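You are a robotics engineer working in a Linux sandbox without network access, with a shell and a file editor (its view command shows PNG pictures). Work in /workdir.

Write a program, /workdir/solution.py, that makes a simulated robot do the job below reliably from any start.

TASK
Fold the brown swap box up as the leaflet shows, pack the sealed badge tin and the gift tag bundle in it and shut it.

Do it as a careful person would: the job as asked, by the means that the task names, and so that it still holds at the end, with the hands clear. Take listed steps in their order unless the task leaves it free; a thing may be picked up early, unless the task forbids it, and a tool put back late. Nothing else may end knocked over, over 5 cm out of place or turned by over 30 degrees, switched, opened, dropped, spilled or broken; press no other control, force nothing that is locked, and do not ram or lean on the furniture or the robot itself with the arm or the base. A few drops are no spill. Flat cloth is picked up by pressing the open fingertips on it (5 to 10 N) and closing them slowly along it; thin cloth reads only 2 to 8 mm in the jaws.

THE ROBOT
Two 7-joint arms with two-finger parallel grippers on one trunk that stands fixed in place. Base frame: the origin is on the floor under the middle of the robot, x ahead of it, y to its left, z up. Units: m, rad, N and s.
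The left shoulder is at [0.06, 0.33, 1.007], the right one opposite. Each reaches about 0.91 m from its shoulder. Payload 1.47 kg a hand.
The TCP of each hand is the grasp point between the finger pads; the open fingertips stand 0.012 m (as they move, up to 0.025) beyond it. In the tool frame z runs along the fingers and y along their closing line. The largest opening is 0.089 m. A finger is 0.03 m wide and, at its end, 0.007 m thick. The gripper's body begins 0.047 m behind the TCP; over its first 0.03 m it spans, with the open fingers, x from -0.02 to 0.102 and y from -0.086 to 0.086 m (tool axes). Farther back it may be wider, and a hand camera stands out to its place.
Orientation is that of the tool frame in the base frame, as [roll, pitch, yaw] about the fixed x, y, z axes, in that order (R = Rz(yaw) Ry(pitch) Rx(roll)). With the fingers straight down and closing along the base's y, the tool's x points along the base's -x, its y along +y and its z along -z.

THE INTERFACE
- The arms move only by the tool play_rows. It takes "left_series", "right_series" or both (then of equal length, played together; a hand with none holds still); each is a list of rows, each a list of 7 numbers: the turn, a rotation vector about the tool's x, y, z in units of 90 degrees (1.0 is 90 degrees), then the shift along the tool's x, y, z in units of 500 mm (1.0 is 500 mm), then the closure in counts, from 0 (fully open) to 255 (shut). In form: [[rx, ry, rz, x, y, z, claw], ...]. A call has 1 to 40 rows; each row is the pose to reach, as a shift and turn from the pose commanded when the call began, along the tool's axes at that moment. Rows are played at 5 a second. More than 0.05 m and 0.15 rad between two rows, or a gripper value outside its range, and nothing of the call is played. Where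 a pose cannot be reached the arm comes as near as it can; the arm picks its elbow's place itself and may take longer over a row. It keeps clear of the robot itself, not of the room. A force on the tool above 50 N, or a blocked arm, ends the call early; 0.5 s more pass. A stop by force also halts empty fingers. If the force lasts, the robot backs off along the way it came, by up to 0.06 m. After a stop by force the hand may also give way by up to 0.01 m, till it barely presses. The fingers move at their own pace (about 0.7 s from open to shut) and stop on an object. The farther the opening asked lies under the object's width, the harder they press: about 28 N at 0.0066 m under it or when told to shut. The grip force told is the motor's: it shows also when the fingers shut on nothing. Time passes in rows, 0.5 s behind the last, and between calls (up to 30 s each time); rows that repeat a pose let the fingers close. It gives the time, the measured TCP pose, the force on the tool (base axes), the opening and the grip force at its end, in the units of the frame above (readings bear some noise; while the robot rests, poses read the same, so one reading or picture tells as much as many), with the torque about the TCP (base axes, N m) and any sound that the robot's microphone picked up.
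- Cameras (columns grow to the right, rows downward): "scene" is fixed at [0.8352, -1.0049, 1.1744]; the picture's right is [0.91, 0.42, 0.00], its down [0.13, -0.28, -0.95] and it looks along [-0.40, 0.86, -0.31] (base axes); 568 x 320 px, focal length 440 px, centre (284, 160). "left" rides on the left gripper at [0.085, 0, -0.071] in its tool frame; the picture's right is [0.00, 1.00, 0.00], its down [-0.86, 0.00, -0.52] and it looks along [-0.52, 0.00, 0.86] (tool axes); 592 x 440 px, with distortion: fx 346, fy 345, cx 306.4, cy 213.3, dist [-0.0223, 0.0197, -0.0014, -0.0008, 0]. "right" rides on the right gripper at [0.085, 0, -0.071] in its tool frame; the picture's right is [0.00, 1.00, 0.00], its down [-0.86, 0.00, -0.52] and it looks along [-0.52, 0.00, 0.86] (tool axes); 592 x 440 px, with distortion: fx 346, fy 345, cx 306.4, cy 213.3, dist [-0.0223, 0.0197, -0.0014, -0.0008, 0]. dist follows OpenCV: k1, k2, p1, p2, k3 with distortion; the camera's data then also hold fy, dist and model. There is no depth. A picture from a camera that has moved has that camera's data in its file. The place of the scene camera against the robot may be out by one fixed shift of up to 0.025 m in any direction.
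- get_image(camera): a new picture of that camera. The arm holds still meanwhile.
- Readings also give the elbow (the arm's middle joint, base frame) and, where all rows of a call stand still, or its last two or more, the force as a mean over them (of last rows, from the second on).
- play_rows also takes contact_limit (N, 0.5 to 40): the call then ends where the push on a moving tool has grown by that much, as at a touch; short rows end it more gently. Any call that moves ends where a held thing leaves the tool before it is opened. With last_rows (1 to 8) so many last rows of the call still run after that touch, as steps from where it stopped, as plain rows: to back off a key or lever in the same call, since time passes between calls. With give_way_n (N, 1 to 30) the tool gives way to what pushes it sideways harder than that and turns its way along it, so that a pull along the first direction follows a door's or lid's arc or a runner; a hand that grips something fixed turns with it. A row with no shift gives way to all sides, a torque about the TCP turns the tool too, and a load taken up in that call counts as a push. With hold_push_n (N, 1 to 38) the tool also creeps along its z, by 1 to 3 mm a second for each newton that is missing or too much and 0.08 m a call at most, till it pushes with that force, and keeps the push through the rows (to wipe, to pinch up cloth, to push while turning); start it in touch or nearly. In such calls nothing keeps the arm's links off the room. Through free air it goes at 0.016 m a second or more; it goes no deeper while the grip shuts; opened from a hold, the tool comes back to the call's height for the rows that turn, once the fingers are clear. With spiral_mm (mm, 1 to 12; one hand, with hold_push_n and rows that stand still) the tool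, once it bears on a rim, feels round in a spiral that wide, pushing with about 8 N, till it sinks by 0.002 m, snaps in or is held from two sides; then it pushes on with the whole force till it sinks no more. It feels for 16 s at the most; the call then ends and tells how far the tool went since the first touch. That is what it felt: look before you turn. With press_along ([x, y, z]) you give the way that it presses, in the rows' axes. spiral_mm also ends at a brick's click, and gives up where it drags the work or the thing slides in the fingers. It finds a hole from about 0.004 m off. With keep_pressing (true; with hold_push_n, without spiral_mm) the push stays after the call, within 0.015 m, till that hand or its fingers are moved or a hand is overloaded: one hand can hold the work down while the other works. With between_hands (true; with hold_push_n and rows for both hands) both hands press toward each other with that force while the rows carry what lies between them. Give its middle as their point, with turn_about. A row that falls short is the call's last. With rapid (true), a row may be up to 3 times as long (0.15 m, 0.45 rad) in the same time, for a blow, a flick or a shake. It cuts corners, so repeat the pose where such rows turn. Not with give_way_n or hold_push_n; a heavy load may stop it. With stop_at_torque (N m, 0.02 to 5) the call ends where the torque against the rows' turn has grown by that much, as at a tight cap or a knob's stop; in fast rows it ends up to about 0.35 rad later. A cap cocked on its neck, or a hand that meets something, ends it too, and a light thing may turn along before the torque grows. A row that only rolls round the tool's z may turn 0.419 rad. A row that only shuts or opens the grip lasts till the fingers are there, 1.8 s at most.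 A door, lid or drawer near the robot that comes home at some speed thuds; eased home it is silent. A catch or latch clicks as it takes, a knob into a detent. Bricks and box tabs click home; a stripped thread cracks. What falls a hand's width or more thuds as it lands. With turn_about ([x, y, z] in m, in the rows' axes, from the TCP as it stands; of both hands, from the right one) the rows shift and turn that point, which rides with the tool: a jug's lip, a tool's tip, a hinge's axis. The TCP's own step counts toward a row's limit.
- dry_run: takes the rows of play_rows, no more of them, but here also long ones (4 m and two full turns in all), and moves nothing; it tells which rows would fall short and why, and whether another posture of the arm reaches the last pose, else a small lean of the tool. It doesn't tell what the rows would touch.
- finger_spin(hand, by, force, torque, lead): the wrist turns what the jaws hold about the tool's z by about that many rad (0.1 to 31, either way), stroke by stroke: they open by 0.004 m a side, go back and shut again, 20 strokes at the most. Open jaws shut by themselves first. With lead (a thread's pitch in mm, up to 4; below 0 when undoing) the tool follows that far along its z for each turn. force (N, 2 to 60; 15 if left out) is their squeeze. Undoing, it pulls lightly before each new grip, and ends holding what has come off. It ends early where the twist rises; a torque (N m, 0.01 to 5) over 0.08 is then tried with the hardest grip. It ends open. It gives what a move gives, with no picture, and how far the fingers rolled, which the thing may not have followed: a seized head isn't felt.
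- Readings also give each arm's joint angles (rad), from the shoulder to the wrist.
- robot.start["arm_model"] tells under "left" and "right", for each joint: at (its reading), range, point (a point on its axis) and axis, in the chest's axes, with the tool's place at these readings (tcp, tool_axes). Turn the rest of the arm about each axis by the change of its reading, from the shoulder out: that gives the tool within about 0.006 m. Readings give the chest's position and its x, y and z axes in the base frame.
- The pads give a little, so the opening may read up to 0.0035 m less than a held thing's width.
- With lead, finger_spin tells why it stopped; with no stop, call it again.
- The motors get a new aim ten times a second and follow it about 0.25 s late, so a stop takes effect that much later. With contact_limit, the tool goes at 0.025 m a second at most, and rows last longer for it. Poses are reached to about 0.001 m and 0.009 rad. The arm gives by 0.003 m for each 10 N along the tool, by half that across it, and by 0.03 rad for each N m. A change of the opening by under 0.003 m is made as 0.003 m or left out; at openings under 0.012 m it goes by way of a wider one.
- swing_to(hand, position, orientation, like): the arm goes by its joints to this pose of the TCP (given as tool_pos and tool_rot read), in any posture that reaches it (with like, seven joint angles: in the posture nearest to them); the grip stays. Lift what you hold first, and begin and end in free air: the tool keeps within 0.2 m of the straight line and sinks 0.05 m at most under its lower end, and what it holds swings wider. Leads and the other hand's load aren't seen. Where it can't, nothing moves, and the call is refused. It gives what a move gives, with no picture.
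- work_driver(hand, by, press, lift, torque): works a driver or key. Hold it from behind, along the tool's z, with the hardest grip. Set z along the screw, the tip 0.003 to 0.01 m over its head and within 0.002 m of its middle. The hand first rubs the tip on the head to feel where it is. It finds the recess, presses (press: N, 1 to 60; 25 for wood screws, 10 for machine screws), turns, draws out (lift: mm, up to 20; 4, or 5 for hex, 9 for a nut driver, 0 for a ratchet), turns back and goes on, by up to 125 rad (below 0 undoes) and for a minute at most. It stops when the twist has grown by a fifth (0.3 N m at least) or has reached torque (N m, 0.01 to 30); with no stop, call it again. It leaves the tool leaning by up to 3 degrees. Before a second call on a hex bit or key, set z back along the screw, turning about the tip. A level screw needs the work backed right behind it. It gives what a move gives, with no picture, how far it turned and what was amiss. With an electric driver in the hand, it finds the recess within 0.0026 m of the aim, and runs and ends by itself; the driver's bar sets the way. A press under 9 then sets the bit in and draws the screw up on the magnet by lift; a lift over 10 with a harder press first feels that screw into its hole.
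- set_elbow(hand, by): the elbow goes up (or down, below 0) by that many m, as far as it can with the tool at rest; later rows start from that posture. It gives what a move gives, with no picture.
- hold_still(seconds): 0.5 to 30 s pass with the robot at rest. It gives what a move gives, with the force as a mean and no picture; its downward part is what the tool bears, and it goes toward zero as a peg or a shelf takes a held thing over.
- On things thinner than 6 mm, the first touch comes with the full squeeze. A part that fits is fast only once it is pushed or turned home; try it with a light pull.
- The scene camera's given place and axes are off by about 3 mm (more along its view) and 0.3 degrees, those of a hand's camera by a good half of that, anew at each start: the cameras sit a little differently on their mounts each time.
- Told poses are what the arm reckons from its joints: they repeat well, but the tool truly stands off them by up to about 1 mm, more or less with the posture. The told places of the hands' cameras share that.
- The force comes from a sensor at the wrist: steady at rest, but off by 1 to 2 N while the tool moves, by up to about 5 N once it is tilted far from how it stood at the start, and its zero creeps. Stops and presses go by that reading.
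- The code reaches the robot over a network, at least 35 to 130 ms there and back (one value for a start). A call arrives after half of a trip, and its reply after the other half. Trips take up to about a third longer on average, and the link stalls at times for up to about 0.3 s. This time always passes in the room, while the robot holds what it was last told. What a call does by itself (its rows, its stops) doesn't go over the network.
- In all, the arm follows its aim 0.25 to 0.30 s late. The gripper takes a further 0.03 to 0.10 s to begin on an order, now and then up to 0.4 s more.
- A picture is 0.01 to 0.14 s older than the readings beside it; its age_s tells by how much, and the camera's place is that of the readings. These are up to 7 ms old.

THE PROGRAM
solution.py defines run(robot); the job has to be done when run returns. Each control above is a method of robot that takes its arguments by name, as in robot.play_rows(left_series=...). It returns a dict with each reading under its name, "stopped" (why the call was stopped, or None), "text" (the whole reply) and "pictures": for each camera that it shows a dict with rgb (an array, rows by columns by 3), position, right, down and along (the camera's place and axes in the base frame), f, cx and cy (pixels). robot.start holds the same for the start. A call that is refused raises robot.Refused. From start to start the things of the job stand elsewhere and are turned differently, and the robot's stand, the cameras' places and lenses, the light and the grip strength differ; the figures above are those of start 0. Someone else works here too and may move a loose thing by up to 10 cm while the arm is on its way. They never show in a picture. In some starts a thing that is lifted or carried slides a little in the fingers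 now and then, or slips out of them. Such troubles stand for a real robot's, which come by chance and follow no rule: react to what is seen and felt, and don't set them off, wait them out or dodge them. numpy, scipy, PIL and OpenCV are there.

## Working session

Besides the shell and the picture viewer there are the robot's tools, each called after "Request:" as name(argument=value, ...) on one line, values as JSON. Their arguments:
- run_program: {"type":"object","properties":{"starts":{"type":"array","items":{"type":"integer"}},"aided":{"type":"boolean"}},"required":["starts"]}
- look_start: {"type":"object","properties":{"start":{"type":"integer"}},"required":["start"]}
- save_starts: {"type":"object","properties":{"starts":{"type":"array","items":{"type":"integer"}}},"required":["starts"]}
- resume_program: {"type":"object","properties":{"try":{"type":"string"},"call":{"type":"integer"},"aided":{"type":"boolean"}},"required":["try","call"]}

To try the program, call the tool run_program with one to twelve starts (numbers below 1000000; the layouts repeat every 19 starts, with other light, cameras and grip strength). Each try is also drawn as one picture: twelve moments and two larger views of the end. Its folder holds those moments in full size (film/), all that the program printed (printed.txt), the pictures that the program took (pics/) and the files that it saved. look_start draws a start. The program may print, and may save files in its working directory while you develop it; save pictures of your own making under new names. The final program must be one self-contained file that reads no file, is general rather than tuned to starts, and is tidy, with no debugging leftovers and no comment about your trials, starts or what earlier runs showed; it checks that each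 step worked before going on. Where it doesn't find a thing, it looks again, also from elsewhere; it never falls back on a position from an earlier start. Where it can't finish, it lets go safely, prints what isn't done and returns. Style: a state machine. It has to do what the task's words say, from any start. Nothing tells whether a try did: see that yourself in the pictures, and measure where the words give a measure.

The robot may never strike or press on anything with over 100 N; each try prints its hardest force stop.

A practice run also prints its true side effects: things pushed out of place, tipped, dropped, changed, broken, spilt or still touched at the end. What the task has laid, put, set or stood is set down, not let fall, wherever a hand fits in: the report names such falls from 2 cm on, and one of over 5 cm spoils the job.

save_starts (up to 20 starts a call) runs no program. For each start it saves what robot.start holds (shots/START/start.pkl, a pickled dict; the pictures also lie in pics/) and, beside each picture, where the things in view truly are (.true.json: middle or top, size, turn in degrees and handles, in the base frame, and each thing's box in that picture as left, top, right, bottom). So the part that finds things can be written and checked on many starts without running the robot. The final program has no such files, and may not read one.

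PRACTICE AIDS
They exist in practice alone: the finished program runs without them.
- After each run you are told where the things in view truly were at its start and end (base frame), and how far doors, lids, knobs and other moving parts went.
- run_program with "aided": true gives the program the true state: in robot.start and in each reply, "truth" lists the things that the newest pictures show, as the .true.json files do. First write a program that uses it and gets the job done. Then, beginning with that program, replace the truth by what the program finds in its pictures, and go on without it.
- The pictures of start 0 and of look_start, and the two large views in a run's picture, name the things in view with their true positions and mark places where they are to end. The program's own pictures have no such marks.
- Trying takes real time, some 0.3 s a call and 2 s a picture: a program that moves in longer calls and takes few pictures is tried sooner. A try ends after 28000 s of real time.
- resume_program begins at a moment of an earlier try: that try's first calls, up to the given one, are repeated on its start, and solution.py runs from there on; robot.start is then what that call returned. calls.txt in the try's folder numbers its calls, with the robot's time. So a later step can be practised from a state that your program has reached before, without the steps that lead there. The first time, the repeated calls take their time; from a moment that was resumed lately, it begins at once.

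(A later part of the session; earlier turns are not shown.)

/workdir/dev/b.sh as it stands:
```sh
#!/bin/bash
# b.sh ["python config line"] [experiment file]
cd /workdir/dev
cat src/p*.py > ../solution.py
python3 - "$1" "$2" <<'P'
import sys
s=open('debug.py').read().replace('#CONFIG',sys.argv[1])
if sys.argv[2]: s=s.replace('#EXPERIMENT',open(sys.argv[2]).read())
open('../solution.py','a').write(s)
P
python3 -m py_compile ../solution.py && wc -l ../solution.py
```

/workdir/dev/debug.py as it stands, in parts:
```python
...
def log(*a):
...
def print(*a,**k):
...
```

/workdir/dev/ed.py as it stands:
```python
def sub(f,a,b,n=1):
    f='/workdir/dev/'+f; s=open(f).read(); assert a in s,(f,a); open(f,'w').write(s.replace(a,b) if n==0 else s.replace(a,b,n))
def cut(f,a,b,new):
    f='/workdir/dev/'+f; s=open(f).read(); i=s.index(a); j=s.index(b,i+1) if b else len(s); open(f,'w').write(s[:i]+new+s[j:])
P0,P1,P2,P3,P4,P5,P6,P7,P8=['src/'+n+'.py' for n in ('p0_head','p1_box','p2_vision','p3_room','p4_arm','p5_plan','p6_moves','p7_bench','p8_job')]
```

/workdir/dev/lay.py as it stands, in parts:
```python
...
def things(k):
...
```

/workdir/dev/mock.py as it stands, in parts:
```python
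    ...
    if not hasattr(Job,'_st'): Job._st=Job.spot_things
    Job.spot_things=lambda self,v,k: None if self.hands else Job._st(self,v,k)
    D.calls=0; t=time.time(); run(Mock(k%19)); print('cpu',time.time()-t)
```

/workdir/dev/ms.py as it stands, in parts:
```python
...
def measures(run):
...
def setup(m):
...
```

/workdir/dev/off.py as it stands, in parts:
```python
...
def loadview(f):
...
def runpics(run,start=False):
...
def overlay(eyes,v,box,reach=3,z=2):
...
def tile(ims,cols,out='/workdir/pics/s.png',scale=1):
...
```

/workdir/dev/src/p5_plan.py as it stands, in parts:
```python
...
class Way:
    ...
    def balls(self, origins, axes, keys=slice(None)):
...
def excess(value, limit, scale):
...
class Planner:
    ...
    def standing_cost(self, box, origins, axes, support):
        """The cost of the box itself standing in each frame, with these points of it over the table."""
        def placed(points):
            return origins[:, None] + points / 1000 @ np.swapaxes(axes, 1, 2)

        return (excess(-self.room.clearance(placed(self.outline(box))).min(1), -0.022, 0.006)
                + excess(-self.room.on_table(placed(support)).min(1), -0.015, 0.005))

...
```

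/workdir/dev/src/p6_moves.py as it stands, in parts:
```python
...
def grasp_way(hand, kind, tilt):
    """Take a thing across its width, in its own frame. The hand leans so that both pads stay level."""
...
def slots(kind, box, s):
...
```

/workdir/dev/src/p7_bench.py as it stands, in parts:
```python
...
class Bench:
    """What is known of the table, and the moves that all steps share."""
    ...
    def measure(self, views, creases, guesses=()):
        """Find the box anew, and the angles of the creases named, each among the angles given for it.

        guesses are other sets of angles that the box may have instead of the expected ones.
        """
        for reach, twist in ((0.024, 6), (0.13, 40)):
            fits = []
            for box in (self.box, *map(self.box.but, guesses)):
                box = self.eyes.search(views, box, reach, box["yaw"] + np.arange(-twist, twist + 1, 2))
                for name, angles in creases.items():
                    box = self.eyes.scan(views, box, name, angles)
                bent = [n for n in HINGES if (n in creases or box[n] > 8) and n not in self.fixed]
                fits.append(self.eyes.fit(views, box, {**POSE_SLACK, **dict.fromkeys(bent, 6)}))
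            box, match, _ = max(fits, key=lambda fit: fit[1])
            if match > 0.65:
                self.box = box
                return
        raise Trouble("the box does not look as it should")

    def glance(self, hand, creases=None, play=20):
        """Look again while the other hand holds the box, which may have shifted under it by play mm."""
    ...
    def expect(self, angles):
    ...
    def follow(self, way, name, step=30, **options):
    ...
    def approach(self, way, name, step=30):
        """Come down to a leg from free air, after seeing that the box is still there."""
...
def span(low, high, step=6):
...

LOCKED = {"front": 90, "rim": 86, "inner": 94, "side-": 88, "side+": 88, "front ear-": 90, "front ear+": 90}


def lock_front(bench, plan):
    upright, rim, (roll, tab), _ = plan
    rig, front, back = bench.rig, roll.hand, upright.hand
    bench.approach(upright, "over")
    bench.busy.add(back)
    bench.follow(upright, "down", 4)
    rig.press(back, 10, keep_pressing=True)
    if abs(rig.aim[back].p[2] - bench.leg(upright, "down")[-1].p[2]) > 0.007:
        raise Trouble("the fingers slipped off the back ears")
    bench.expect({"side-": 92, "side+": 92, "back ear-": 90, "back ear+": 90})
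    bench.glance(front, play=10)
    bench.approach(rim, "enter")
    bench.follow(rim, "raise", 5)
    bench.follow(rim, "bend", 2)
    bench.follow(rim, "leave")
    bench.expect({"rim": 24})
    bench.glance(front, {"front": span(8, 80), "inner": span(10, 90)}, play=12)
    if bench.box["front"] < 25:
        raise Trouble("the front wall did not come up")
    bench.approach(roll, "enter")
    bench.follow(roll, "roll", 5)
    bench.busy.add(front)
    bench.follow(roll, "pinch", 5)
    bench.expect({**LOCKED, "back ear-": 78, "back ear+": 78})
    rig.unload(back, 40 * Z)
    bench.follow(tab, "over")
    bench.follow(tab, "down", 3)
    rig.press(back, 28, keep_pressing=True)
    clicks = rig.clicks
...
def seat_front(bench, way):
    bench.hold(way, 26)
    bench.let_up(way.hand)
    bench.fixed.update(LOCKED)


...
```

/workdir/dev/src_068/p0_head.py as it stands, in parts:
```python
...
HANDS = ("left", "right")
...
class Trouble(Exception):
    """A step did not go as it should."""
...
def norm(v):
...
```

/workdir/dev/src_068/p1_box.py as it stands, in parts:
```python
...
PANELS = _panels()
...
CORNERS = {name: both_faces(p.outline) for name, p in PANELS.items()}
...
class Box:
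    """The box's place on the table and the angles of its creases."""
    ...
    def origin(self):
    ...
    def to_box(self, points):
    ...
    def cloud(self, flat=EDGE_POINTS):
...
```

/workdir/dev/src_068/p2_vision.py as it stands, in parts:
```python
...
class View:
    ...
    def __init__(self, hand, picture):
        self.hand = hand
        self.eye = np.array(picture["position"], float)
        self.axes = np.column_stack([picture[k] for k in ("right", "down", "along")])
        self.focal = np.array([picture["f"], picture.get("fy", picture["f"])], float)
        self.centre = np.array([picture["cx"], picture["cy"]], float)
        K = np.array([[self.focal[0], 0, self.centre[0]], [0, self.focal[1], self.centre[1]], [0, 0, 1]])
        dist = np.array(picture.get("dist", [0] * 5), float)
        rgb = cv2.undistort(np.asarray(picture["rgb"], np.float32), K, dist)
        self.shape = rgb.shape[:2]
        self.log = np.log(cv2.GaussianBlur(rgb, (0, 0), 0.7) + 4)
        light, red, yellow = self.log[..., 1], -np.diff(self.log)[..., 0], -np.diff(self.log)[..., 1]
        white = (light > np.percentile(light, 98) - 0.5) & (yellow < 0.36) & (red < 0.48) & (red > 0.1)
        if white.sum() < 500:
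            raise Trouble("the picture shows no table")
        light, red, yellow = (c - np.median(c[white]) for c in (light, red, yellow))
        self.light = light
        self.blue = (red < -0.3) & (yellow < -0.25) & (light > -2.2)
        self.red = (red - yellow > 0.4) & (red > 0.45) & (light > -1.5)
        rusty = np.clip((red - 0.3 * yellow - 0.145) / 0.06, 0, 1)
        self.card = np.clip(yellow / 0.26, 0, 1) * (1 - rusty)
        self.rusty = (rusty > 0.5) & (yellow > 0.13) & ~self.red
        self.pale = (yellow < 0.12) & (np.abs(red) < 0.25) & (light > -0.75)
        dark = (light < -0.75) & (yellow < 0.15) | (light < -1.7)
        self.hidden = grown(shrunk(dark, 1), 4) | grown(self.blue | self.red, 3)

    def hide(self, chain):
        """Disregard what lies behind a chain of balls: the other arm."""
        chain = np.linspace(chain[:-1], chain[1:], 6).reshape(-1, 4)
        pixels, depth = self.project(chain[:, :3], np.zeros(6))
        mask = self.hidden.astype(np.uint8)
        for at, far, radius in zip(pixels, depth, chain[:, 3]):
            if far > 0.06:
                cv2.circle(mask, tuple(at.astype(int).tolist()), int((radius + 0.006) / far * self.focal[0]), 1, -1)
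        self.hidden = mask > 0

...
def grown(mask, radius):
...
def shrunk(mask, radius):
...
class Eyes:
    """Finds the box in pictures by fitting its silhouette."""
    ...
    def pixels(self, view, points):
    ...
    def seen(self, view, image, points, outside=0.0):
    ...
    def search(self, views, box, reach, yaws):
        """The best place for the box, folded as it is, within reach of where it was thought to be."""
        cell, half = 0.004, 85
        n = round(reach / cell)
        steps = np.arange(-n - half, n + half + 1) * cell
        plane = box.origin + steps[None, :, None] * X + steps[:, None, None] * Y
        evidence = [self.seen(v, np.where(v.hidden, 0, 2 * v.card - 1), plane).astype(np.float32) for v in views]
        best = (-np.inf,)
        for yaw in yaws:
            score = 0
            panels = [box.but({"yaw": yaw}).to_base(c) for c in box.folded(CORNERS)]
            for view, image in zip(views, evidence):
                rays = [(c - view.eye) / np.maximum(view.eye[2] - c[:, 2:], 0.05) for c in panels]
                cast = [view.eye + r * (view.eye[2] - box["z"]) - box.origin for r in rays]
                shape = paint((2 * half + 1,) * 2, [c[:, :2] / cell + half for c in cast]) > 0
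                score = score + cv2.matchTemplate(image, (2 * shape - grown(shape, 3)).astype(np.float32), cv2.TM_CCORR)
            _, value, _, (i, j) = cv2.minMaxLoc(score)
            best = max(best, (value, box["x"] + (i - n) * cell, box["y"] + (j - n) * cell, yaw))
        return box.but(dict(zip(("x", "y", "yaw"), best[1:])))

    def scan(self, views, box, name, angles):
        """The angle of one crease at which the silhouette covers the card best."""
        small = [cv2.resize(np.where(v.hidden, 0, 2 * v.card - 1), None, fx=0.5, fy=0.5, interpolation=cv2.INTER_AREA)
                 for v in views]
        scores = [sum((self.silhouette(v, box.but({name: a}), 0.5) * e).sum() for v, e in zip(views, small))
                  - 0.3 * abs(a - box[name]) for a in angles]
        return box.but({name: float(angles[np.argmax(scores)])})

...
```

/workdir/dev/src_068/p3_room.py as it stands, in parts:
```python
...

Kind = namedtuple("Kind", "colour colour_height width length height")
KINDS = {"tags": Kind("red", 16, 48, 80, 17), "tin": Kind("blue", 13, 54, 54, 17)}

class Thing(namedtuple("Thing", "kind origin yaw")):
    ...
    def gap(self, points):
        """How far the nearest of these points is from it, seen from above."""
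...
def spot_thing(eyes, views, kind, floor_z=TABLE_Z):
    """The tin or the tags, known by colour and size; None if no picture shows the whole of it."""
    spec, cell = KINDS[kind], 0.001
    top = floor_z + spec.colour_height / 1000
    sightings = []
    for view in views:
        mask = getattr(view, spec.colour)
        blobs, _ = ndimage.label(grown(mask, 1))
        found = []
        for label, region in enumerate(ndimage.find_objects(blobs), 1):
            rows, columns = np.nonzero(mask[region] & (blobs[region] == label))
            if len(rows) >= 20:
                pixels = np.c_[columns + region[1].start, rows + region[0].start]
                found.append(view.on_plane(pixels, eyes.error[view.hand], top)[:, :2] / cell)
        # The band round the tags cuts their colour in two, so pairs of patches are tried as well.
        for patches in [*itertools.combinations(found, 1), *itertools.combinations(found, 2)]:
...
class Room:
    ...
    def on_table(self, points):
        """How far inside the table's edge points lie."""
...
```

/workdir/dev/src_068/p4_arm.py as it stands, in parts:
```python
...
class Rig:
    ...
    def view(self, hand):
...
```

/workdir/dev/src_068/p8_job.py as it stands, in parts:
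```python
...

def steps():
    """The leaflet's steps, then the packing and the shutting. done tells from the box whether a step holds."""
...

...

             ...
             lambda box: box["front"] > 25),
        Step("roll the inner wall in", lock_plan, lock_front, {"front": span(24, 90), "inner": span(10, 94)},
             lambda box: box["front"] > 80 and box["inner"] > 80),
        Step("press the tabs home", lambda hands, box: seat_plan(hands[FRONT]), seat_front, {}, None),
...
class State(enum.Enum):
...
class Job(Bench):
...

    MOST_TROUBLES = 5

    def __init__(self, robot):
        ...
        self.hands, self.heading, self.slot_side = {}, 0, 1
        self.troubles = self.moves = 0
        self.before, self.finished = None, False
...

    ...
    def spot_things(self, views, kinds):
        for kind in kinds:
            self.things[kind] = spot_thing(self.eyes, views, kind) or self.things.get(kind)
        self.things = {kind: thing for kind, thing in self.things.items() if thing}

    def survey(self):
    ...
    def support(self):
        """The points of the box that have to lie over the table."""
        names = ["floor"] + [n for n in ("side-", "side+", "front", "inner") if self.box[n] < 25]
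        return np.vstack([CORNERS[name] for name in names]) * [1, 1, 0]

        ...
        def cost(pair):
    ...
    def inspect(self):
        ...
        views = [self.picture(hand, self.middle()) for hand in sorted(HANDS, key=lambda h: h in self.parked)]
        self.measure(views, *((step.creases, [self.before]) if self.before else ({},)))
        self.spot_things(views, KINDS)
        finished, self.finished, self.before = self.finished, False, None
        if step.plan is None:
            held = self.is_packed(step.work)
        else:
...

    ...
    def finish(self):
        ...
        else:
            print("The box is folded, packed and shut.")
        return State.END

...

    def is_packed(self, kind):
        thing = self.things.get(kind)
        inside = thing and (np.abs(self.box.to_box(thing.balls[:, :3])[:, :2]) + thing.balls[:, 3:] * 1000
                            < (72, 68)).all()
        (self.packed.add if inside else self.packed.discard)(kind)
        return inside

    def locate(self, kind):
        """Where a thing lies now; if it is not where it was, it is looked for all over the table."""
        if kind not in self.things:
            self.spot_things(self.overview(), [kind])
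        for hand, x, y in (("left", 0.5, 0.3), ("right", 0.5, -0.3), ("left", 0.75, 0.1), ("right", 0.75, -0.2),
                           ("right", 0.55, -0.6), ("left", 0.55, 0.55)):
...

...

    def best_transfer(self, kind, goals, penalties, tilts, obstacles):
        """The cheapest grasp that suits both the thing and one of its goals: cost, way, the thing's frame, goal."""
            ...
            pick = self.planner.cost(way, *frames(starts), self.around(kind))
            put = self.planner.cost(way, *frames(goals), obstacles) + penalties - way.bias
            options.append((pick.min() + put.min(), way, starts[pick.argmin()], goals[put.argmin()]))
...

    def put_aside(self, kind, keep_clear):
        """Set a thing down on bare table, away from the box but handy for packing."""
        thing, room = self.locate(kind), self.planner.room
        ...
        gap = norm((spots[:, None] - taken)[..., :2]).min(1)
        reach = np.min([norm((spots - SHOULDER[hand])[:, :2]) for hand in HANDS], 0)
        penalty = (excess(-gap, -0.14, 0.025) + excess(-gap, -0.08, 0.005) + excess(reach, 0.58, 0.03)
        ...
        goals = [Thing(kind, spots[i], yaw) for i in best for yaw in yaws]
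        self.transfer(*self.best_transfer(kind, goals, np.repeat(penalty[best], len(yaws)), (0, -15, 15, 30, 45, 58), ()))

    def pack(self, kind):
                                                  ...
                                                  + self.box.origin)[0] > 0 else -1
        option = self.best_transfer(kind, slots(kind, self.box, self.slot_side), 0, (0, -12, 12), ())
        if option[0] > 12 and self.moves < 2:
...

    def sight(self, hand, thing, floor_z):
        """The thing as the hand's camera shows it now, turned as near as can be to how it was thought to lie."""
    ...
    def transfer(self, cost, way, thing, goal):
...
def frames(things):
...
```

View /workdir/pics/s.png

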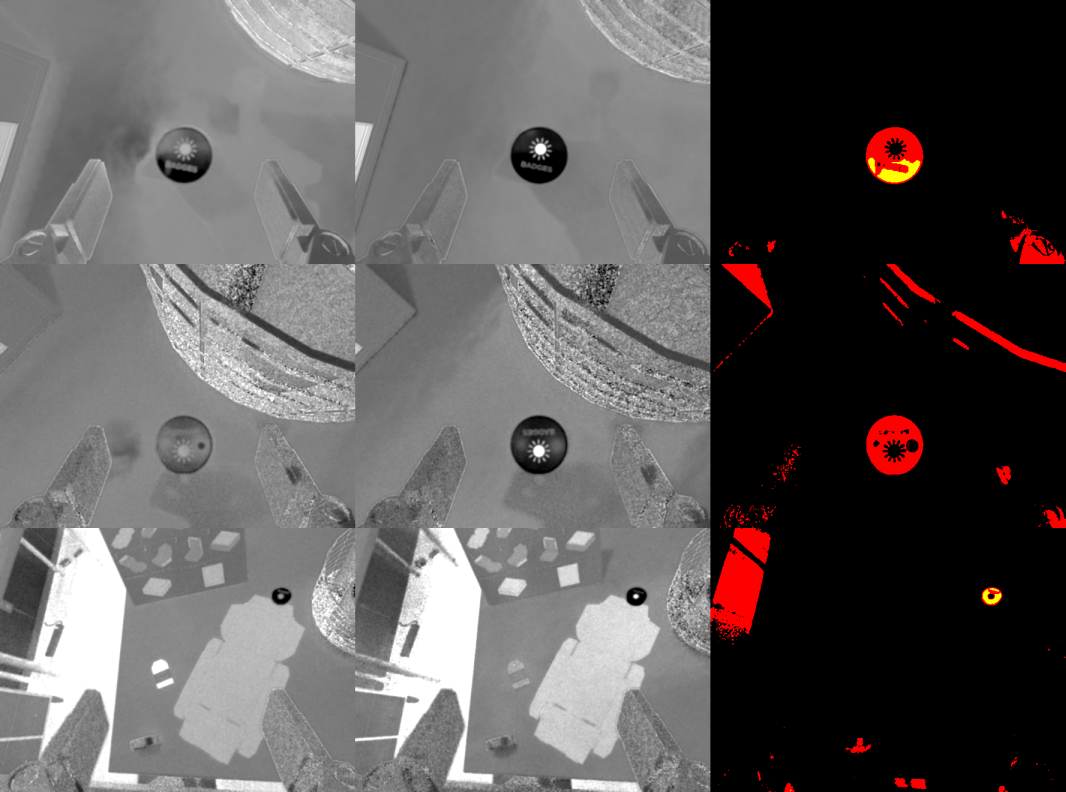

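```bash
cd /workdir/dev; python3 - <<'E'
exec(open('ed.py').read())
sub(P2,"""        self.red = (red - yellow > 0.4)""","""        self.bluish = (yellow < -0.14) & (red + yellow < -0.18) & (light > -2.2)
        self.golden = yellow > 0.25
        self.red = (red - yellow > 0.4)""")
sub(P2,"    def hide(self, chain):","""    def patches(self, kind):
        \"\"\"Masks that may show a thing. Glare pales the tin's blue; it is then known by the sun printed on it.\"\"\"
        if kind == "tags":
            return [self.red]
        parts, _ = ndimage.label(ndimage.binary_fill_holes(self.bluish))
        return [self.blue, np.isin(parts, parts[self.golden]) & (parts > 0)]

    def hide(self, chain):""")
sub(P3,"""Kind = namedtuple("Kind", "colour colour_height width length height")
KINDS = {"tags": Kind("red", 16, 48, 80, 17), "tin": Kind("blue", 13, 54, 54, 17)}""","""Kind = namedtuple("Kind", "colour_height width length")
KINDS = {"tags": Kind(16, 48, 80), "tin": Kind(13, 54, 54)}""")
sub(P3,"""    for view in views:
        mask = getattr(view, spec.colour)
""","""    for view, mask in ((view, mask) for view in views for mask in view.patches(kind)):
""")
E
grep -n "\.height\b" src/*.py; cat > t16.py <<'E'
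exec(open('off.py').read())
for r in sys.argv[1:]:
    o=[]
    for i,f in enumerate(runpics(r)):
        try: v=loadview(f)
        except Trouble: o.append('X'); continue
        P=v.patches('tin'); R=[]
        for m in P:
            v.patches=lambda k,m=m:[m]; R.append(spot_thing(Eyes(),[v],'tin'))
        if R[1] and R[0]: d=norm(R[0].origin-R[1].origin)*1000; o.append('.' if d<2 else str(int(d)) if d<10 else f'({i}:{d:.0f})')
        elif R[1]: o.append(f"[{i}:{R[1].origin[0]:.3f},{R[1].origin[1]:.3f}]")
        elif R[0]: o.append('s')
    print(r,''.join(o))
E
python3 t16.py 069_start10 069_start2 069_start9 069_start0 069_start16 069_start6; awk '$1>=101 && $1<=116 || $1>=143 && $1<=149' ../runs/069_start9/trace.txt | cut -c1-150
```

```text
src/p3_room.py:88:        self.height = layers * self.CELL
069_start10 .3sss4444554s44344344544[90:0.818,0.031].2[95:0.817,0.031].2
069_start2 .[1:0.871,-0.065]454443332332334333333[87:0.878,-0.066]33[90:0.878,-0.065]33333333
069_start9 .22.[5:0.682,-0.504]2.2..2..32.22222s4ssss544
069_start0 22[5:0.767,-0.233]2344344353ss423322224233s..[83:0.614,-0.184]2.
069_start16 .55ss55554545s66sssss
069_start6 2.533422
101 play  L[2,-35,13] w0 F[0,1,0]  
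102 play contact=3 L[3,-35,6] w0 F[0,0,0]  stopped in row 6 (left hand): the force 
103 play hold_pu=36 keep_pr=True L[3,-35,6] w0 F[-7,-10,36]  @(435, -318, -122) 
104 swin  l[3,-35,6] w0 F[-7,-10,36] R[134,-38,229] w89 F[-1,1,0]  
106 swin  l[3,-35,6] w0 F[-7,-10,36] R[-81,-3,128] w89 F[1,1,0]  
107 play  l[3,-35,6] w0 F[-7,-10,36] R[-79,-3,119] w60 F[0,0,0]  
108 play  l[3,-35,6] w0 F[-7,-9,36] R[-98,17,11] w60 F[0,0,0]  
109 play contact=5 l[3,-35,6] w0 F[-7,-9,36] R[-98,16,3] w60 F[0,0,0]  stopped in row 7 (right hand): the force
110 play hold_pu=4 l[3,-35,6] w0 F[-6,-9,36] R[-99,16,2] w60 F[0,-1,4]  
111 play  l[3,-35,6] w0 F[-7,-9,36] R[-95,16,3] w60 F[-1,-1,6]  
112 play hold_pu=18 l[3,-35,6] w0 F[-3,-5,34] R[-87,16,3] w62 F[-10,2,1]  @(434, -322, -123) 
113 play hold_pu=18 l[1,-35,6] w0 F[2,-5,34] R[-87,16,4] w64 F[-15,4,0] S-=2 @(430, -327, -124) 
114 play hold_pu=18 l[0,-35,6] w0 F[5,-2,34] R[-82,16,21] w64 F[-16,3,2] S-=24 @(428, -331, -125) 
115 play hold_pu=18 l[0,-36,6] w0 F[5,-2,34] R[-39,17,10] w60 F[0,0,0] S-=6 
116 play  l[0,-36,6] w0 F[5,-2,34] R[-60,15,18] w60 F[0,0,0]  
143 play hold_pu=4 l[-1,-34,6] w0 F[-6,-9,34] R[-99,16,3] w60 F[0,-1,3]  
144 play  l[-1,-34,6] w0 F[-6,-9,35] R[-94,16,3] w60 F[-2,0,2]  
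145 play hold_pu=18 l[-1,-34,6] w0 F[-3,-7,34] R[-87,16,3] w62 F[-10,2,0] S-=8 @(417, -318, -126) 
146 play hold_pu=18 l[-3,-34,6] w0 F[1,-4,34] R[-86,16,5] w64 F[-15,4,1] S-=10 @(415, -323, -126) 
147 play hold_pu=18 l[-3,-34,6] w0 F[3,-3,35] R[-80,16,22] w64 F[-15,0,4] S-=35 @(413, -325, -127) 
148 play hold_pu=18 l[-3,-34,6] w0 F[3,-3,35] R[-60,15,23] w61 F[-5,0,3] S-=70 
149 play  l[-3,-34,6] w0 F[3,-3,35] R[-83,14,29] w60 F[0,0,0] S-=33 
```

```bash
cd /workdir/dev; cat ms.py; cat > t17.py <<'E'
import json,sys,glob
for r in sys.argv[1:]:
  for d in sorted(glob.glob(f'/workdir/runs/{r}')):
    o=[];n=0
    for l in open(d+'/measures.jsonl'):
        m=json.loads(l); t=m['truth']; g=m['got']; n+=1
        if not t: continue
        bad=[f"{k}:{m['prior'][k]:.0f}>{g[k]:.0f}/{t[k]:.0f}" for k in m['creases'] if abs(g[k]-t[k])>11]
        if bad: o.append(f"[{m['call']}]{len(m['views'])}v "+' '.join(bad))
    print(d.split('/')[-1],n,'; '.join(o))
E
python3 t17.py '069_*'
```

```text
# offline access to the measure() calls of a run
exec(open('/workdir/dev/off.py').read())
def measures(run):
    d=sorted(glob.glob(f'/workdir/runs/{run}*'))[-1]; M=[json.loads(l) for l in open(d+'/measures.jsonl')]
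    fs=[f for f in sorted(glob.glob(d+'/pics/*.png'),key=lambda f:int(f.split('/')[-1].split('_')[0])) if 'scene' not in f and not f.split('/')[-1].startswith('000_')]
    base=json.load(open(d+'/first.json'))['pics'] if glob.glob(d+'/first.json') else 0
    n=max(v[0] for m in M for v in m['views'])
    for m in M: m['files']=[fs[v[0]-1-base] for v in m['views']]
    return M
def setup(m):
    e=Eyes(); e.error={h:np.array(v) for h,v in m['error'].items()}
    V=[loadview(f) for f in m['files']]
    for v,b in zip(V,m.get('arms',[])): v.hide(np.array(b))
    return e,V
if __name__=='__main__':
    M={m['call']:m for m in measures(sys.argv[1])}; ims=[]
    for c in sys.argv[2:]:
        m=M[int(c.rstrip('t'))]; e,V=setup(m); print(m['files'])
        for v in V: ims.append(overlay(e,v,Box(**m['truth' if c.endswith('t') else 'got']),z=1))
    tile(ims,min(3,len(ims)) if len(ims)!=4 else 2)
069_start0 40 [245]1v inner:24>22/35; [312]2v inner:94>10/70; [332]1v inner:14>27/75; [558]2v flap:48>94/48
069_start10 46 [288]2v inner:94>95/72; [332]2v inner:94>97/70
069_start16 24 
069_start2 43 [147]2v front ear-:75>30/73; [222]2v back ear-:75>40/75; [582]2v flap:48>87/48
069_start6 15 [200]2v back ear+:75>90/78
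069_start9 51 [333]2v back ear+:75>89/77; [418]2v inner:94>95/77; [460]2v inner:94>94/109
```

```bash
cd /workdir/dev; cat > t18.py <<'E'
exec(open('ms.py').read().split("if __name__")[0])
ims=[]
for a in sys.argv[1:]:
    r,c=a.split('@'); m={m['call']:m for m in measures(r)}[int(c)]; e,V=setup(m)
    for v in V:
        P=e.pixels(v,Box(**m['truth']).cloud()); c0=((P.min(0)+P.max(0))/2).astype(int); x0=int(np.clip(c0[0]-200,0,192)); y0=int(np.clip(c0[1]-150,0,140))
        im=overlay(e,v,Box(**m['got']),z=1); cm=np.dstack([v.card*255]*3).astype(np.uint8); cm[v.hidden]=(0,0,120)
        ims+=[im[y0:y0+300,x0:x0+400],cm[y0:y0+300,x0:x0+400]]
tile(ims,4,scale=0.85)
E
python3 t18.py 069_start2@147 069_start2@222 069_start2@582 069_start0@558
```

```text
(no output)
```

View /workdir/pics/s.png

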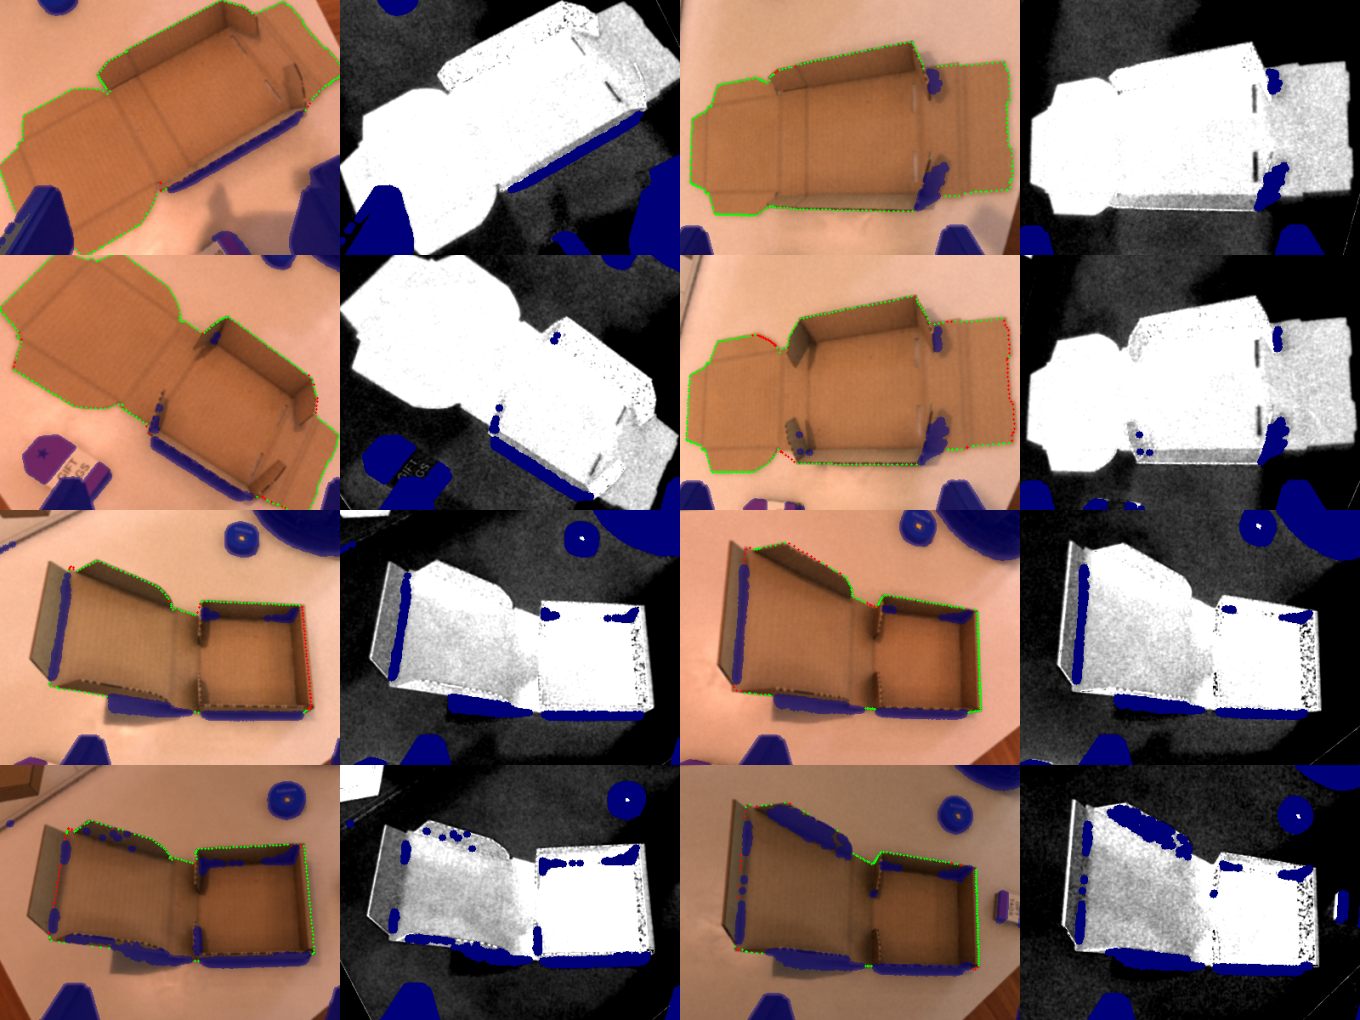

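```bash
cd /workdir/dev; nproc; python3 - <<'E'
exec(open('ed.py').read())
sub(P2,"""        self.hidden = grown(shrunk(dark, 1), 4) | grown(self.blue | self.red, 3)
""","""        self.hidden = grown(shrunk(dark, 1), 4) | grown(self.blue | self.red, 3)

    def evidence(self):
        \"\"\"1 where the picture shows card, -1 where it shows something else, 0 where it tells nothing.\"\"\"
        return np.where(self.hidden, 0, np.clip((self.card - 0.36) / 0.25, -1, 1))
""")
sub(P2,"self.seen(v, np.where(v.hidden, 0, 2 * v.card - 1), plane)","self.seen(v, v.evidence(), plane)")
sub(P2,"""cv2.resize(np.where(v.hidden, 0, 2 * v.card - 1), None, fx=0.5, fy=0.5, interpolation=cv2.INTER_AREA)
                 for v in views]""","""cv2.resize(v.evidence(), None, fx=0.5, fy=0.5, interpolation=cv2.INTER_AREA) for v in views]""")
sub(P2,"- 0.3 * abs(a - box[name])","- 0.8 * abs(a - box[name])")
sub(P7,"box, match, _ = max(fits, key=lambda fit: fit[1])","box, match, _ = max(fits, key=lambda fit: fit[1] + 0.05 * (fit is fits[0]))")
E
cat > t19.py <<'E'
# re-run recorded measures with the present code
import os; os.environ['OMP_NUM_THREADS']='1'; os.environ['OPENBLAS_NUM_THREADS']='1'
exec(open('ms.py').read().split("if __name__")[0]); cv2.setNumThreads(1)
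from multiprocessing import Pool
def one(a):
    r,m=a; e,V=setup(m); b=Bench.__new__(Bench); b.eyes=e; b.box=Box(**m['prior']); b.fixed=set(m['fixed']); ms=[]
    f=e.fit
    def fit(*a,**k):
        x=f(*a,**k); ms.append(x); return x
    e.fit=fit
    try: b.measure(V,{k:np.array(v) for k,v in m['creases'].items()},m['guesses'])
    except Trouble: return r,m['call'],0,0,'LOST'
    t=Box(**m['truth']); mt=[x[1] for x in ms if x[0] is b.box][0]
    return r,m['call'],mt,norm(t.to_box(b.box.origin)[:2]),' '.join(f"{k}:{m['prior'][k]:.0f}>{b.box[k]:.0f}/{t[k]:.0f}" for k in m['creases'] if abs(b.box[k]-t[k])>11)
J=[(d.split('/')[-1],m) for r in sys.argv[1:] for d in sorted(glob.glob(f'/workdir/runs/{r}')) for m in measures(d.split('/')[-1]) if m['truth']]
R=Pool(os.cpu_count()).map(one,J,1)
print(len(R),'match',np.round(np.percentile([x[2] for x in R],[2,10,50]),2),'err',np.round(np.percentile([x[3] for x in R],[50,90,99]),1))
print('; '.join(f'{r[4:]}@{c} m{m:.2f} e{e:.1f} {s}' for r,c,m,e,s in R if s or e>3.2 or m<0.78))
E
time python3 t19.py '069_*'
```

```text
2
219 match [0.   0.83 0.96] err [1.2 2.  2.7]
start0@245 m0.85 e2.1 inner:24>22/35; start0@269 m0.90 e1.9 inner:94>52/73; start0@312 m0.90 e1.6 inner:94>82/70; start0@332 m0.83 e2.8 inner:14>27/75; start10@288 m0.99 e1.3 inner:94>92/72; start10@332 m0.99 e1.3 inner:94>97/70; start2@428 m0.70 e1.2 ; start2@470 m0.72 e1.5 ; start2@492 m0.72 e1.4 ; start2@582 m0.75 e1.1 ; start9@418 m0.87 e1.3 inner:94>64/77; start9@460 m0.97 e0.7 inner:94>94/109; start9@750 m0.00 e0.0 LOST; start9@755 m0.00 e0.0 LOST; start9@760 m0.00 e0.0 LOST; start9@765 m0.00 e0.0 LOST; start9@770 m0.00 e0.0 LOST; start9@775 m0.00 e0.0 LOST
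real	0m22.386s
user	0m43.401s
sys	0m0.716s
```

```bash
cd /workdir/runs; grep -B2 -A7 "left the tool" 069_start10/log.txt | cut -c1-170 | head -24; n=$(grep -m1 "left the tool" 069_start10/log.txt | sed 's/^\[\([0-9]*\)\].*/\1/'); awk -v n=$n '$1>=n-3 && $1<=n+3' 069_start10/trace.txt | cut -c1-150; grep -h "left the tool" 069_*/log.txt | grep '!!' | cut -c1-60
```

```text
[14] survey m=0.96 (0.553,0.015,338) [-0.6  0.2]
[14]   transfer tags left tilt 0 cost 5.8 [0.45  0.209] 102 -> [0.36 0.1 ] 0
[23]    !! stopped in row 40 (left hand): the held thing left the tool; the commanded pose is now the measured one
Trying to fold the left side up: stopped in row 40 (left hand): the held thing left the tool; the commanded pose is now the measured one
[23] == recover 
[32]   see l8+r9 m=0.95 err(-0.6,-0.1,0.3)
[32]   drag (0.553,0.015,338) -> (0.555,-0.035,-14)
[54]   see l10+r11 m=0.92 err(-1.2,-0.8,0.3)
[54] == fold the left side up  t=125
[59]     r down [0, 1, 1] off(-2,-1,0)
[62]   see l13 m=0.99 err(-2.2,-1.5,0.2)
--
[263]   see r37 m=0.98 err(-0.7,1.0,0.3) FE- 80/88 FE+ 74/89 FW 50/51 IW 31/33
[268]     r roll [0, -1, 4] FW=90 WT=53 IW=71
[269]    !! stopped in row 4 (right hand): the held thing left the tool; the commanded pose is now the measured one
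[270]     r pinch [-2, 0, 3] WT=46 IW=125
[272]     l over [0, 0, 0] BE-=79 BE+=78 off(-2,2,-0)
[273]     l down [-3, 2, 7] off(-2,2,-0)
[274]     press 20 dz 2.5 Fz 19 WT=55 IW=119 off(-3,2,-1)
[275]     pinch 9.2 WT=58 off(-3,2,-1)
[288]   see l38+r39 m=0.99 err(-0.9,-0.8,0.2) FW 57/52 WT 3/30 IW 95/72
The try to roll the inner wall in did not hold.
--
[307]   see r42 m=0.98 err(-0.9,0.9,0.3) FE- 80/88 FE+ 74/88 FW 53/51 IW 77/74
20 play  L[-166,141,36] w85 F[0,0,0]  
21 play contact=6 L[-167,141,14] w85 F[0,0,0]  
22 play  L[-166,141,5] w48 F[0,0,0]  
23 play  L[-201,35,32] w40 F[0,0,0]  stopped in row 40 (left hand): the held 
24 play  L[-201,35,73] w41 F[0,0,0]  
25 play  L[-201,34,76] w63 F[0,0,0]  
26 play  L[-202,35,132] w63 F[0,0,0]  
[23]    !! stopped in row 40 (left hand): the held thing lef
[269]    !! stopped in row 4 (right hand): the held thing le
[313]    !! stopped in row 4 (right hand): the held thing le
[501]    !! stopped in row 1 (left hand): the held thing lef
```

```bash
cd /workdir/dev; python3 - <<'E'
exec(open('ed.py').read())
sub(P7,""""front ear+": 90}

""",""""front ear+": 90}
SPRUNG = {"front": 52, "rim": 33, "inner": 70, "side-": 77, "side+": 77, "front ear-": 78, "front ear+": 78}

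""")
cut(P7,"    bench.glance(front, play=10)\n","    bench.approach(roll, \"enter\")","""    bench.glance(front, play=10)
    if bench.box["rim"] < SPRUNG["rim"]:
        bench.approach(rim, "enter")
        bench.follow(rim, "raise", 5)
        bench.follow(rim, "bend", 2)
        bench.expect({"front": 51, "rim": 24, "inner": 33})
        bench.follow(rim, "leave")
        bench.glance(front, {"front": span(8, 80)}, play=12)
    if bench.box["front"] < 25:
        raise Trouble("the front wall did not come up")
""")
sub(P7,"    bench.fixed.update(LOCKED)","    bench.expect(LOCKED)\n    bench.fixed.update(LOCKED)")
sub(P8,"""lock_front, {"front": span(24, 90), "inner": span(10, 94)},
             lambda box: box["front"] > 80 and box["inner"] > 80),""","""lock_front, {}, is_locked),""")
sub(P8,"def steps():","""def is_locked(box):
    return box["front"] > 80 and box["rim"] > 60


def steps():""")
sub(P8,"MOST_TROUBLES = 5","MOST_TROUBLES = 7")
sub(P8,"""        for kind in kinds:
            self.things[kind] = spot_thing(self.eyes, views, kind) or self.things.get(kind)
        self.things = {kind: thing for kind, thing in self.things.items() if thing}
""","""        seen = {kind: thing for kind in kinds if (thing := spot_thing(self.eyes, views, kind))}
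        self.things.update(seen)
        return set(seen)
""")
sub(P8,"""        names = ["floor"] + [n for n in ("side-", "side+", "front", "inner") if self.box[n] < 25]
        return np.vstack([CORNERS[name] for name in names]) * [1, 1, 0]""",
"""        flat = [n for n in ("side-", "side+", "inner") if self.box[n] < 15]
        return np.vstack([CORNERS[name] + 22 * PANELS[name].outward for name in ["floor", *flat]]) * [1, 1, 0]""")
sub(P8,'"""The points of the box that have to lie over the table."""','"""What has to lie over the table: the floor, and a finger\'s place beside each edge that is yet to be lifted."""')
cut(P8,"        self.measure(views, *((step.creases","        if step.plan is None:\n            held","""        guesses = [self.before] * bool(self.before) + [SPRUNG] * int(self.box["rim"] > 20)
        self.measure(views, step.creases if self.before else {}, guesses)
        seen = self.spot_things(views, KINDS)
        finished, self.finished, self.before = self.finished, False, None
        undone = [kind for kind in seen & self.packed if not self.is_packed(kind)]
        if "front" in self.fixed and not is_locked(self.box):
            self.fixed = {"rim"}
            undone += [lock_front, seat_front]
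        if undone:
            self.todo[:0] = [s for s in steps() if s.work in undone]
            self.setbacks += 1
            return State.ARRANGE if self.setbacks < 5 else State.FINISH
""")
sub(P8,"self.troubles = self.moves = 0","self.troubles = self.moves = self.setbacks = 0")
cut(P8,"    def is_packed(self, kind):","    def locate(","""    def is_packed(self, kind):
        \"\"\"Whether a thing lies in the box, out of the way of the lid's wings and flap and of the other thing.\"\"\"
        thing = self.things.get(kind)
        inside = thing and (np.abs(self.box.to_box(thing.balls[:, :3])[:, :2]) + thing.balls[:, 3:] * 1000
                            < (71, 64)).all()
        if inside and kind == "tags" and "tin" not in self.packed:
            self.slot_side = np.sign(self.box.to_box(thing.origin)[0])
            inside = thing.gap(slots("tin", self.box, self.slot_side)[0].origin) > 0.022
        (self.packed.add if inside else self.packed.discard)(kind)
        return inside

""")
sub(P8,"def best_transfer(self, kind, goals, penalties, tilts, obstacles):","def best_transfer(self, kind, goals, penalties, tilts):")
sub(P8,"put = self.planner.cost(way, *frames(goals), obstacles) + penalties","put = self.planner.cost(way, *frames(goals)) + penalties")
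sub(P8,"def put_aside(self, kind, keep_clear):","def put_aside(self, kind, keep_clear, hands=HANDS):")
sub(P8,"away from the box but handy for packing.","away from the box but handy for these hands.")
sub(P8,"[:, :2]) for hand in HANDS], 0)","[:, :2]) for hand in hands], 0)")
sub(P8,"(0, -15, 15, 30, 45, 58), ()))","(0, -15, 15, 30, 45, 58)))")
cut(P8,"        option = self.best_transfer(kind, slots(","    def sight(","""        goals = slots(kind, self.box, self.slot_side)
        option = self.best_transfer(kind, goals, 0, (0, -12, 12))
        if option[0] < (12 if self.moves < 2 else 60):
            return self.transfer(*option)
        self.moves += 1
        self.troubles += self.moves > 2
        ease = {hand: self.planner.cost(grasp_way(hand, kind, 0), *frames(goals)).min() for hand in HANDS}
        self.put_aside(kind, self.box.cloud(), [hand for hand in HANDS if ease[hand] < min(ease.values()) + 5])

""")
sub(P5,"excess(-self.room.on_table(placed(support)).min(1), -0.015, 0.005)","excess(-self.room.on_table(placed(support)).min(1), -0.012, 0.004)")
E
python3 --version; sed -n '/def inspect/,/def recover/p' src/p8_job.py; ./b.sh ""; python3 mock.py 058_start16 069_start9 2>&1 | grep -v "^\[[0-9]*\]     [lr] " | grep -v "==\|pinch\|edge\|done\|press" | cut -c1-140
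```

```text
Python 3.13.15
    def inspect(self):
        """Look at the box with both hands off it, and go on to the next step if this one holds."""
        step = self.todo[0]
        views = [self.picture(hand, self.middle()) for hand in sorted(HANDS, key=lambda h: h in self.parked)]
        guesses = [self.before] * bool(self.before) + [SPRUNG] * int(self.box["rim"] > 20)
        self.measure(views, step.creases if self.before else {}, guesses)
        seen = self.spot_things(views, KINDS)
        finished, self.finished, self.before = self.finished, False, None
        undone = [kind for kind in seen & self.packed if not self.is_packed(kind)]
        if "front" in self.fixed and not is_locked(self.box):
            self.fixed = {"rim"}
            undone += [lock_front, seat_front]
        if undone:
            self.todo[:0] = [s for s in steps() if s.work in undone]
            self.setbacks += 1
            return State.ARRANGE if self.setbacks < 5 else State.FINISH
        if step.plan is None:
            held = self.is_packed(step.work)
        else:
            held = step.done(self.box) if step.done else finished
        if held:
            self.todo.pop(0)
            self.troubles, self.moves, self.shunned = 0, 0, []
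        elif finished and step.plan:
            self.troubles += 1
            print(f"The try to {step.name} did not hold.")
        if not self.todo or self.troubles > self.MOST_TROUBLES:
            return State.FINISH
        return State.ARRANGE

    def recover(self):
2219 ../solution.py
######### 16
[8] survey m=0.99 (0.437,-0.283,191) None
[8]   transfer tags right tilt 0 cost 6.4 [ 0.617 -0.182] 268 -> [ 0.685 -0.225] 30
Traceback (most recent call last):
  File "/workdir/dev/mock.py", line 34, in <module>
    D.calls=0; t=time.time(); run(Mock(k%19)); print('cpu',time.time()-t)
                              ~~~^^^^^^^^^^^^
  File "<string>", line 160, in run
  File "<string>", line 1755, in run
  File "<string>", line 56, in <lambda>
  File "<string>", line 151, in _
  File "<string>", line 1879, in inspect
TypeError: unsupported operand type(s) for &: 'NoneType' and 'set'
```

```bash
cd /workdir/dev; sed -i 's/lambda self,v,k: None if self.hands/lambda self,v,k: set() if self.hands/' mock.py; python3 mock.py 058_start16 069_start9 2>&1 | grep -v "^\[[0-9]*\]     [lr] " | grep -v "==\|pinch\|edge\|done\|press" | cut -c1-140
```

```text
######### 16
[8] survey m=0.99 (0.437,-0.283,191) None
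[8]   transfer tags right tilt 0 cost 6.4 [ 0.617 -0.182] 268 -> [ 0.685 -0.225] 30
[25]   drag (0.437,-0.283,191) -> (0.465,-0.305,187)
[81]   slide (0.465,-0.305,187) -> (0.480,-0.305,236)
[186]   slide (0.480,-0.305,236) -> (0.405,-0.290,138)
[239]   slide (0.405,-0.290,138) -> (0.495,-0.230,180)
[310]   slide (0.495,-0.230,180) -> (0.510,-0.230,152)
[325]   slide (0.510,-0.230,152) -> (0.510,-0.230,201)
[376]   slide (0.510,-0.230,201) -> (0.510,-0.230,152)
[425]   slide (0.510,-0.230,152) -> (0.510,-0.230,166)
[501]   transfer tags right tilt 0 cost 0.0 [ 0.685 -0.225] 30 -> [ 0.483 -0.223] 166
Traceback (most recent call last):
  File "/workdir/dev/mock.py", line 34, in <module>
    D.calls=0; t=time.time(); run(Mock(k%19)); print('cpu',time.time()-t)
                              ~~~^^^^^^^^^^^^
  File "<string>", line 160, in run
  File "<string>", line 1755, in run
  File "<string>", line 56, in <lambda>
  File "<string>", line 151, in _
  File "<string>", line 1888, in inspect
  File "<string>", line 1932, in is_packed
  File "<string>", line 408, in gap
numpy.exceptions.AxisError: axis -2 is out of bounds for array of dimension 1
```

```bash
cd /workdir/dev; sed -i 's/thing.gap(slots("tin", self.box, self.slot_side)\[0\].origin) > 0.022/thing.gap(slots("tin", self.box, self.slot_side)[0].origin[None]) > 0.022/' src/p8_job.py; python3 mock.py 069_start9 069_start2 2>&1 | grep -v "^\[[0-9]*\]     [lr] " | grep -v "==\|pinch\|edge\|done\|press" | cut -c1-140; ./b.sh ""
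cat > rep.py <<'E'
# rep.py RUNGLOB : compact report of the logs
import sys,glob,re
for r in sys.argv[1:]:
  for d in sorted(glob.glob(f'/workdir/runs/{r}*'),key=lambda d:int(d.split('start')[1])):
    try: L=open(d+'/log.txt').read().splitlines()
    except OSError: print(d,'no log'); continue
    o=[];c='0';step='';n={'slide':0,'drag':0,'transfer':0}; low=1
    for l in L:
        m=re.match(r'\[(\d+)\]\s*(.*)',l)
        if m:
            c,t=m.groups()
            if t.split(' ')[0] in n: n[t.split(' ')[0]]+=1
            if t.startswith('cost') and int(t.split()[1])>15: o.append(f'[{c}] '+t[:60])
            if t.startswith('final'): o.append(' '.join(x for x in t.split() if x[:2] in('FW','WT','BW','LI','FL','t=')))
            if '50 N' in t or 'blocked' in t: o.append(f'[{c}] '+t[:70])
            k=re.search(r' m=([\d.]+)',t)
            if k: low=min(low,float(k[1]))
        elif not l.startswith('The box is'): o.append(f'[{c}] '+l.replace('Trying to ','').replace('The try to ','')[:120])
    print('##',d.split('/')[-1],f'calls {c} low m {low}',*[f'{k[:2]}{v}' for k,v in n.items()],'|',' | '.join(o))
E
```

```text
######### 9
[8] survey m=0.99 (0.412,-0.349,241) None
[8]   transfer tags left tilt 0 cost 2.2 [ 0.469 -0.158] 110 -> [ 0.56  -0.075] 0
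[27]   transfer tin right tilt 0 cost 5.3 [ 0.677 -0.513] 4 -> [ 0.385 -0.6  ] 0
[44]   drag (0.412,-0.349,241) -> (0.435,-0.305,236)
[137]   transfer tags right tilt 0 cost 6.2 [ 0.56  -0.075] 0 -> [ 0.31  -0.475] 0
[154]   slide (0.435,-0.305,236) -> (0.495,-0.215,187)
[319]   slide (0.495,-0.215,187) -> (0.585,-0.110,166)
[372]   slide (0.585,-0.110,166) -> (0.570,-0.110,145)
[423]   slide (0.570,-0.110,145) -> (0.570,-0.110,166)
[499]   transfer tags right tilt 0 cost 0.1 [ 0.31  -0.475] 0 -> [ 0.543 -0.103] 166
[505]     cost 5 
[517]   transfer tin right tilt 0 cost 0.1 [ 0.385 -0.6  ] 165 -> [ 0.6   -0.119] 436
[524]     cost 6 
The box is folded, packed and shut.
cpu 53.12773656845093
######### 2
[8] survey m=0.98 (0.600,0.010,330) None
[44]   transfer tags right tilt 0 cost 5.6 [0.476 0.162] 336 -> [ 0.66  -0.275] 0
[61]   slide (0.600,0.010,330) -> (0.540,0.055,7)
[396]   transfer tags right tilt 0 cost 0.0 [ 0.66  -0.275] 0 -> [0.512 0.052] 7
[414]   transfer tin right tilt 45 cost 9.8 [ 0.876 -0.065] 275 -> [ 0.61 -0.15] 0
[421]     cost 11 0r:carry{reach: 6, wrist: 4}
[432]   transfer tin right tilt 0 cost 0.0 [ 0.61 -0.15] 0 -> [0.571 0.061] 97
The box is folded, packed and shut.
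cpu 20.982701301574707
2219 ../solution.py
```

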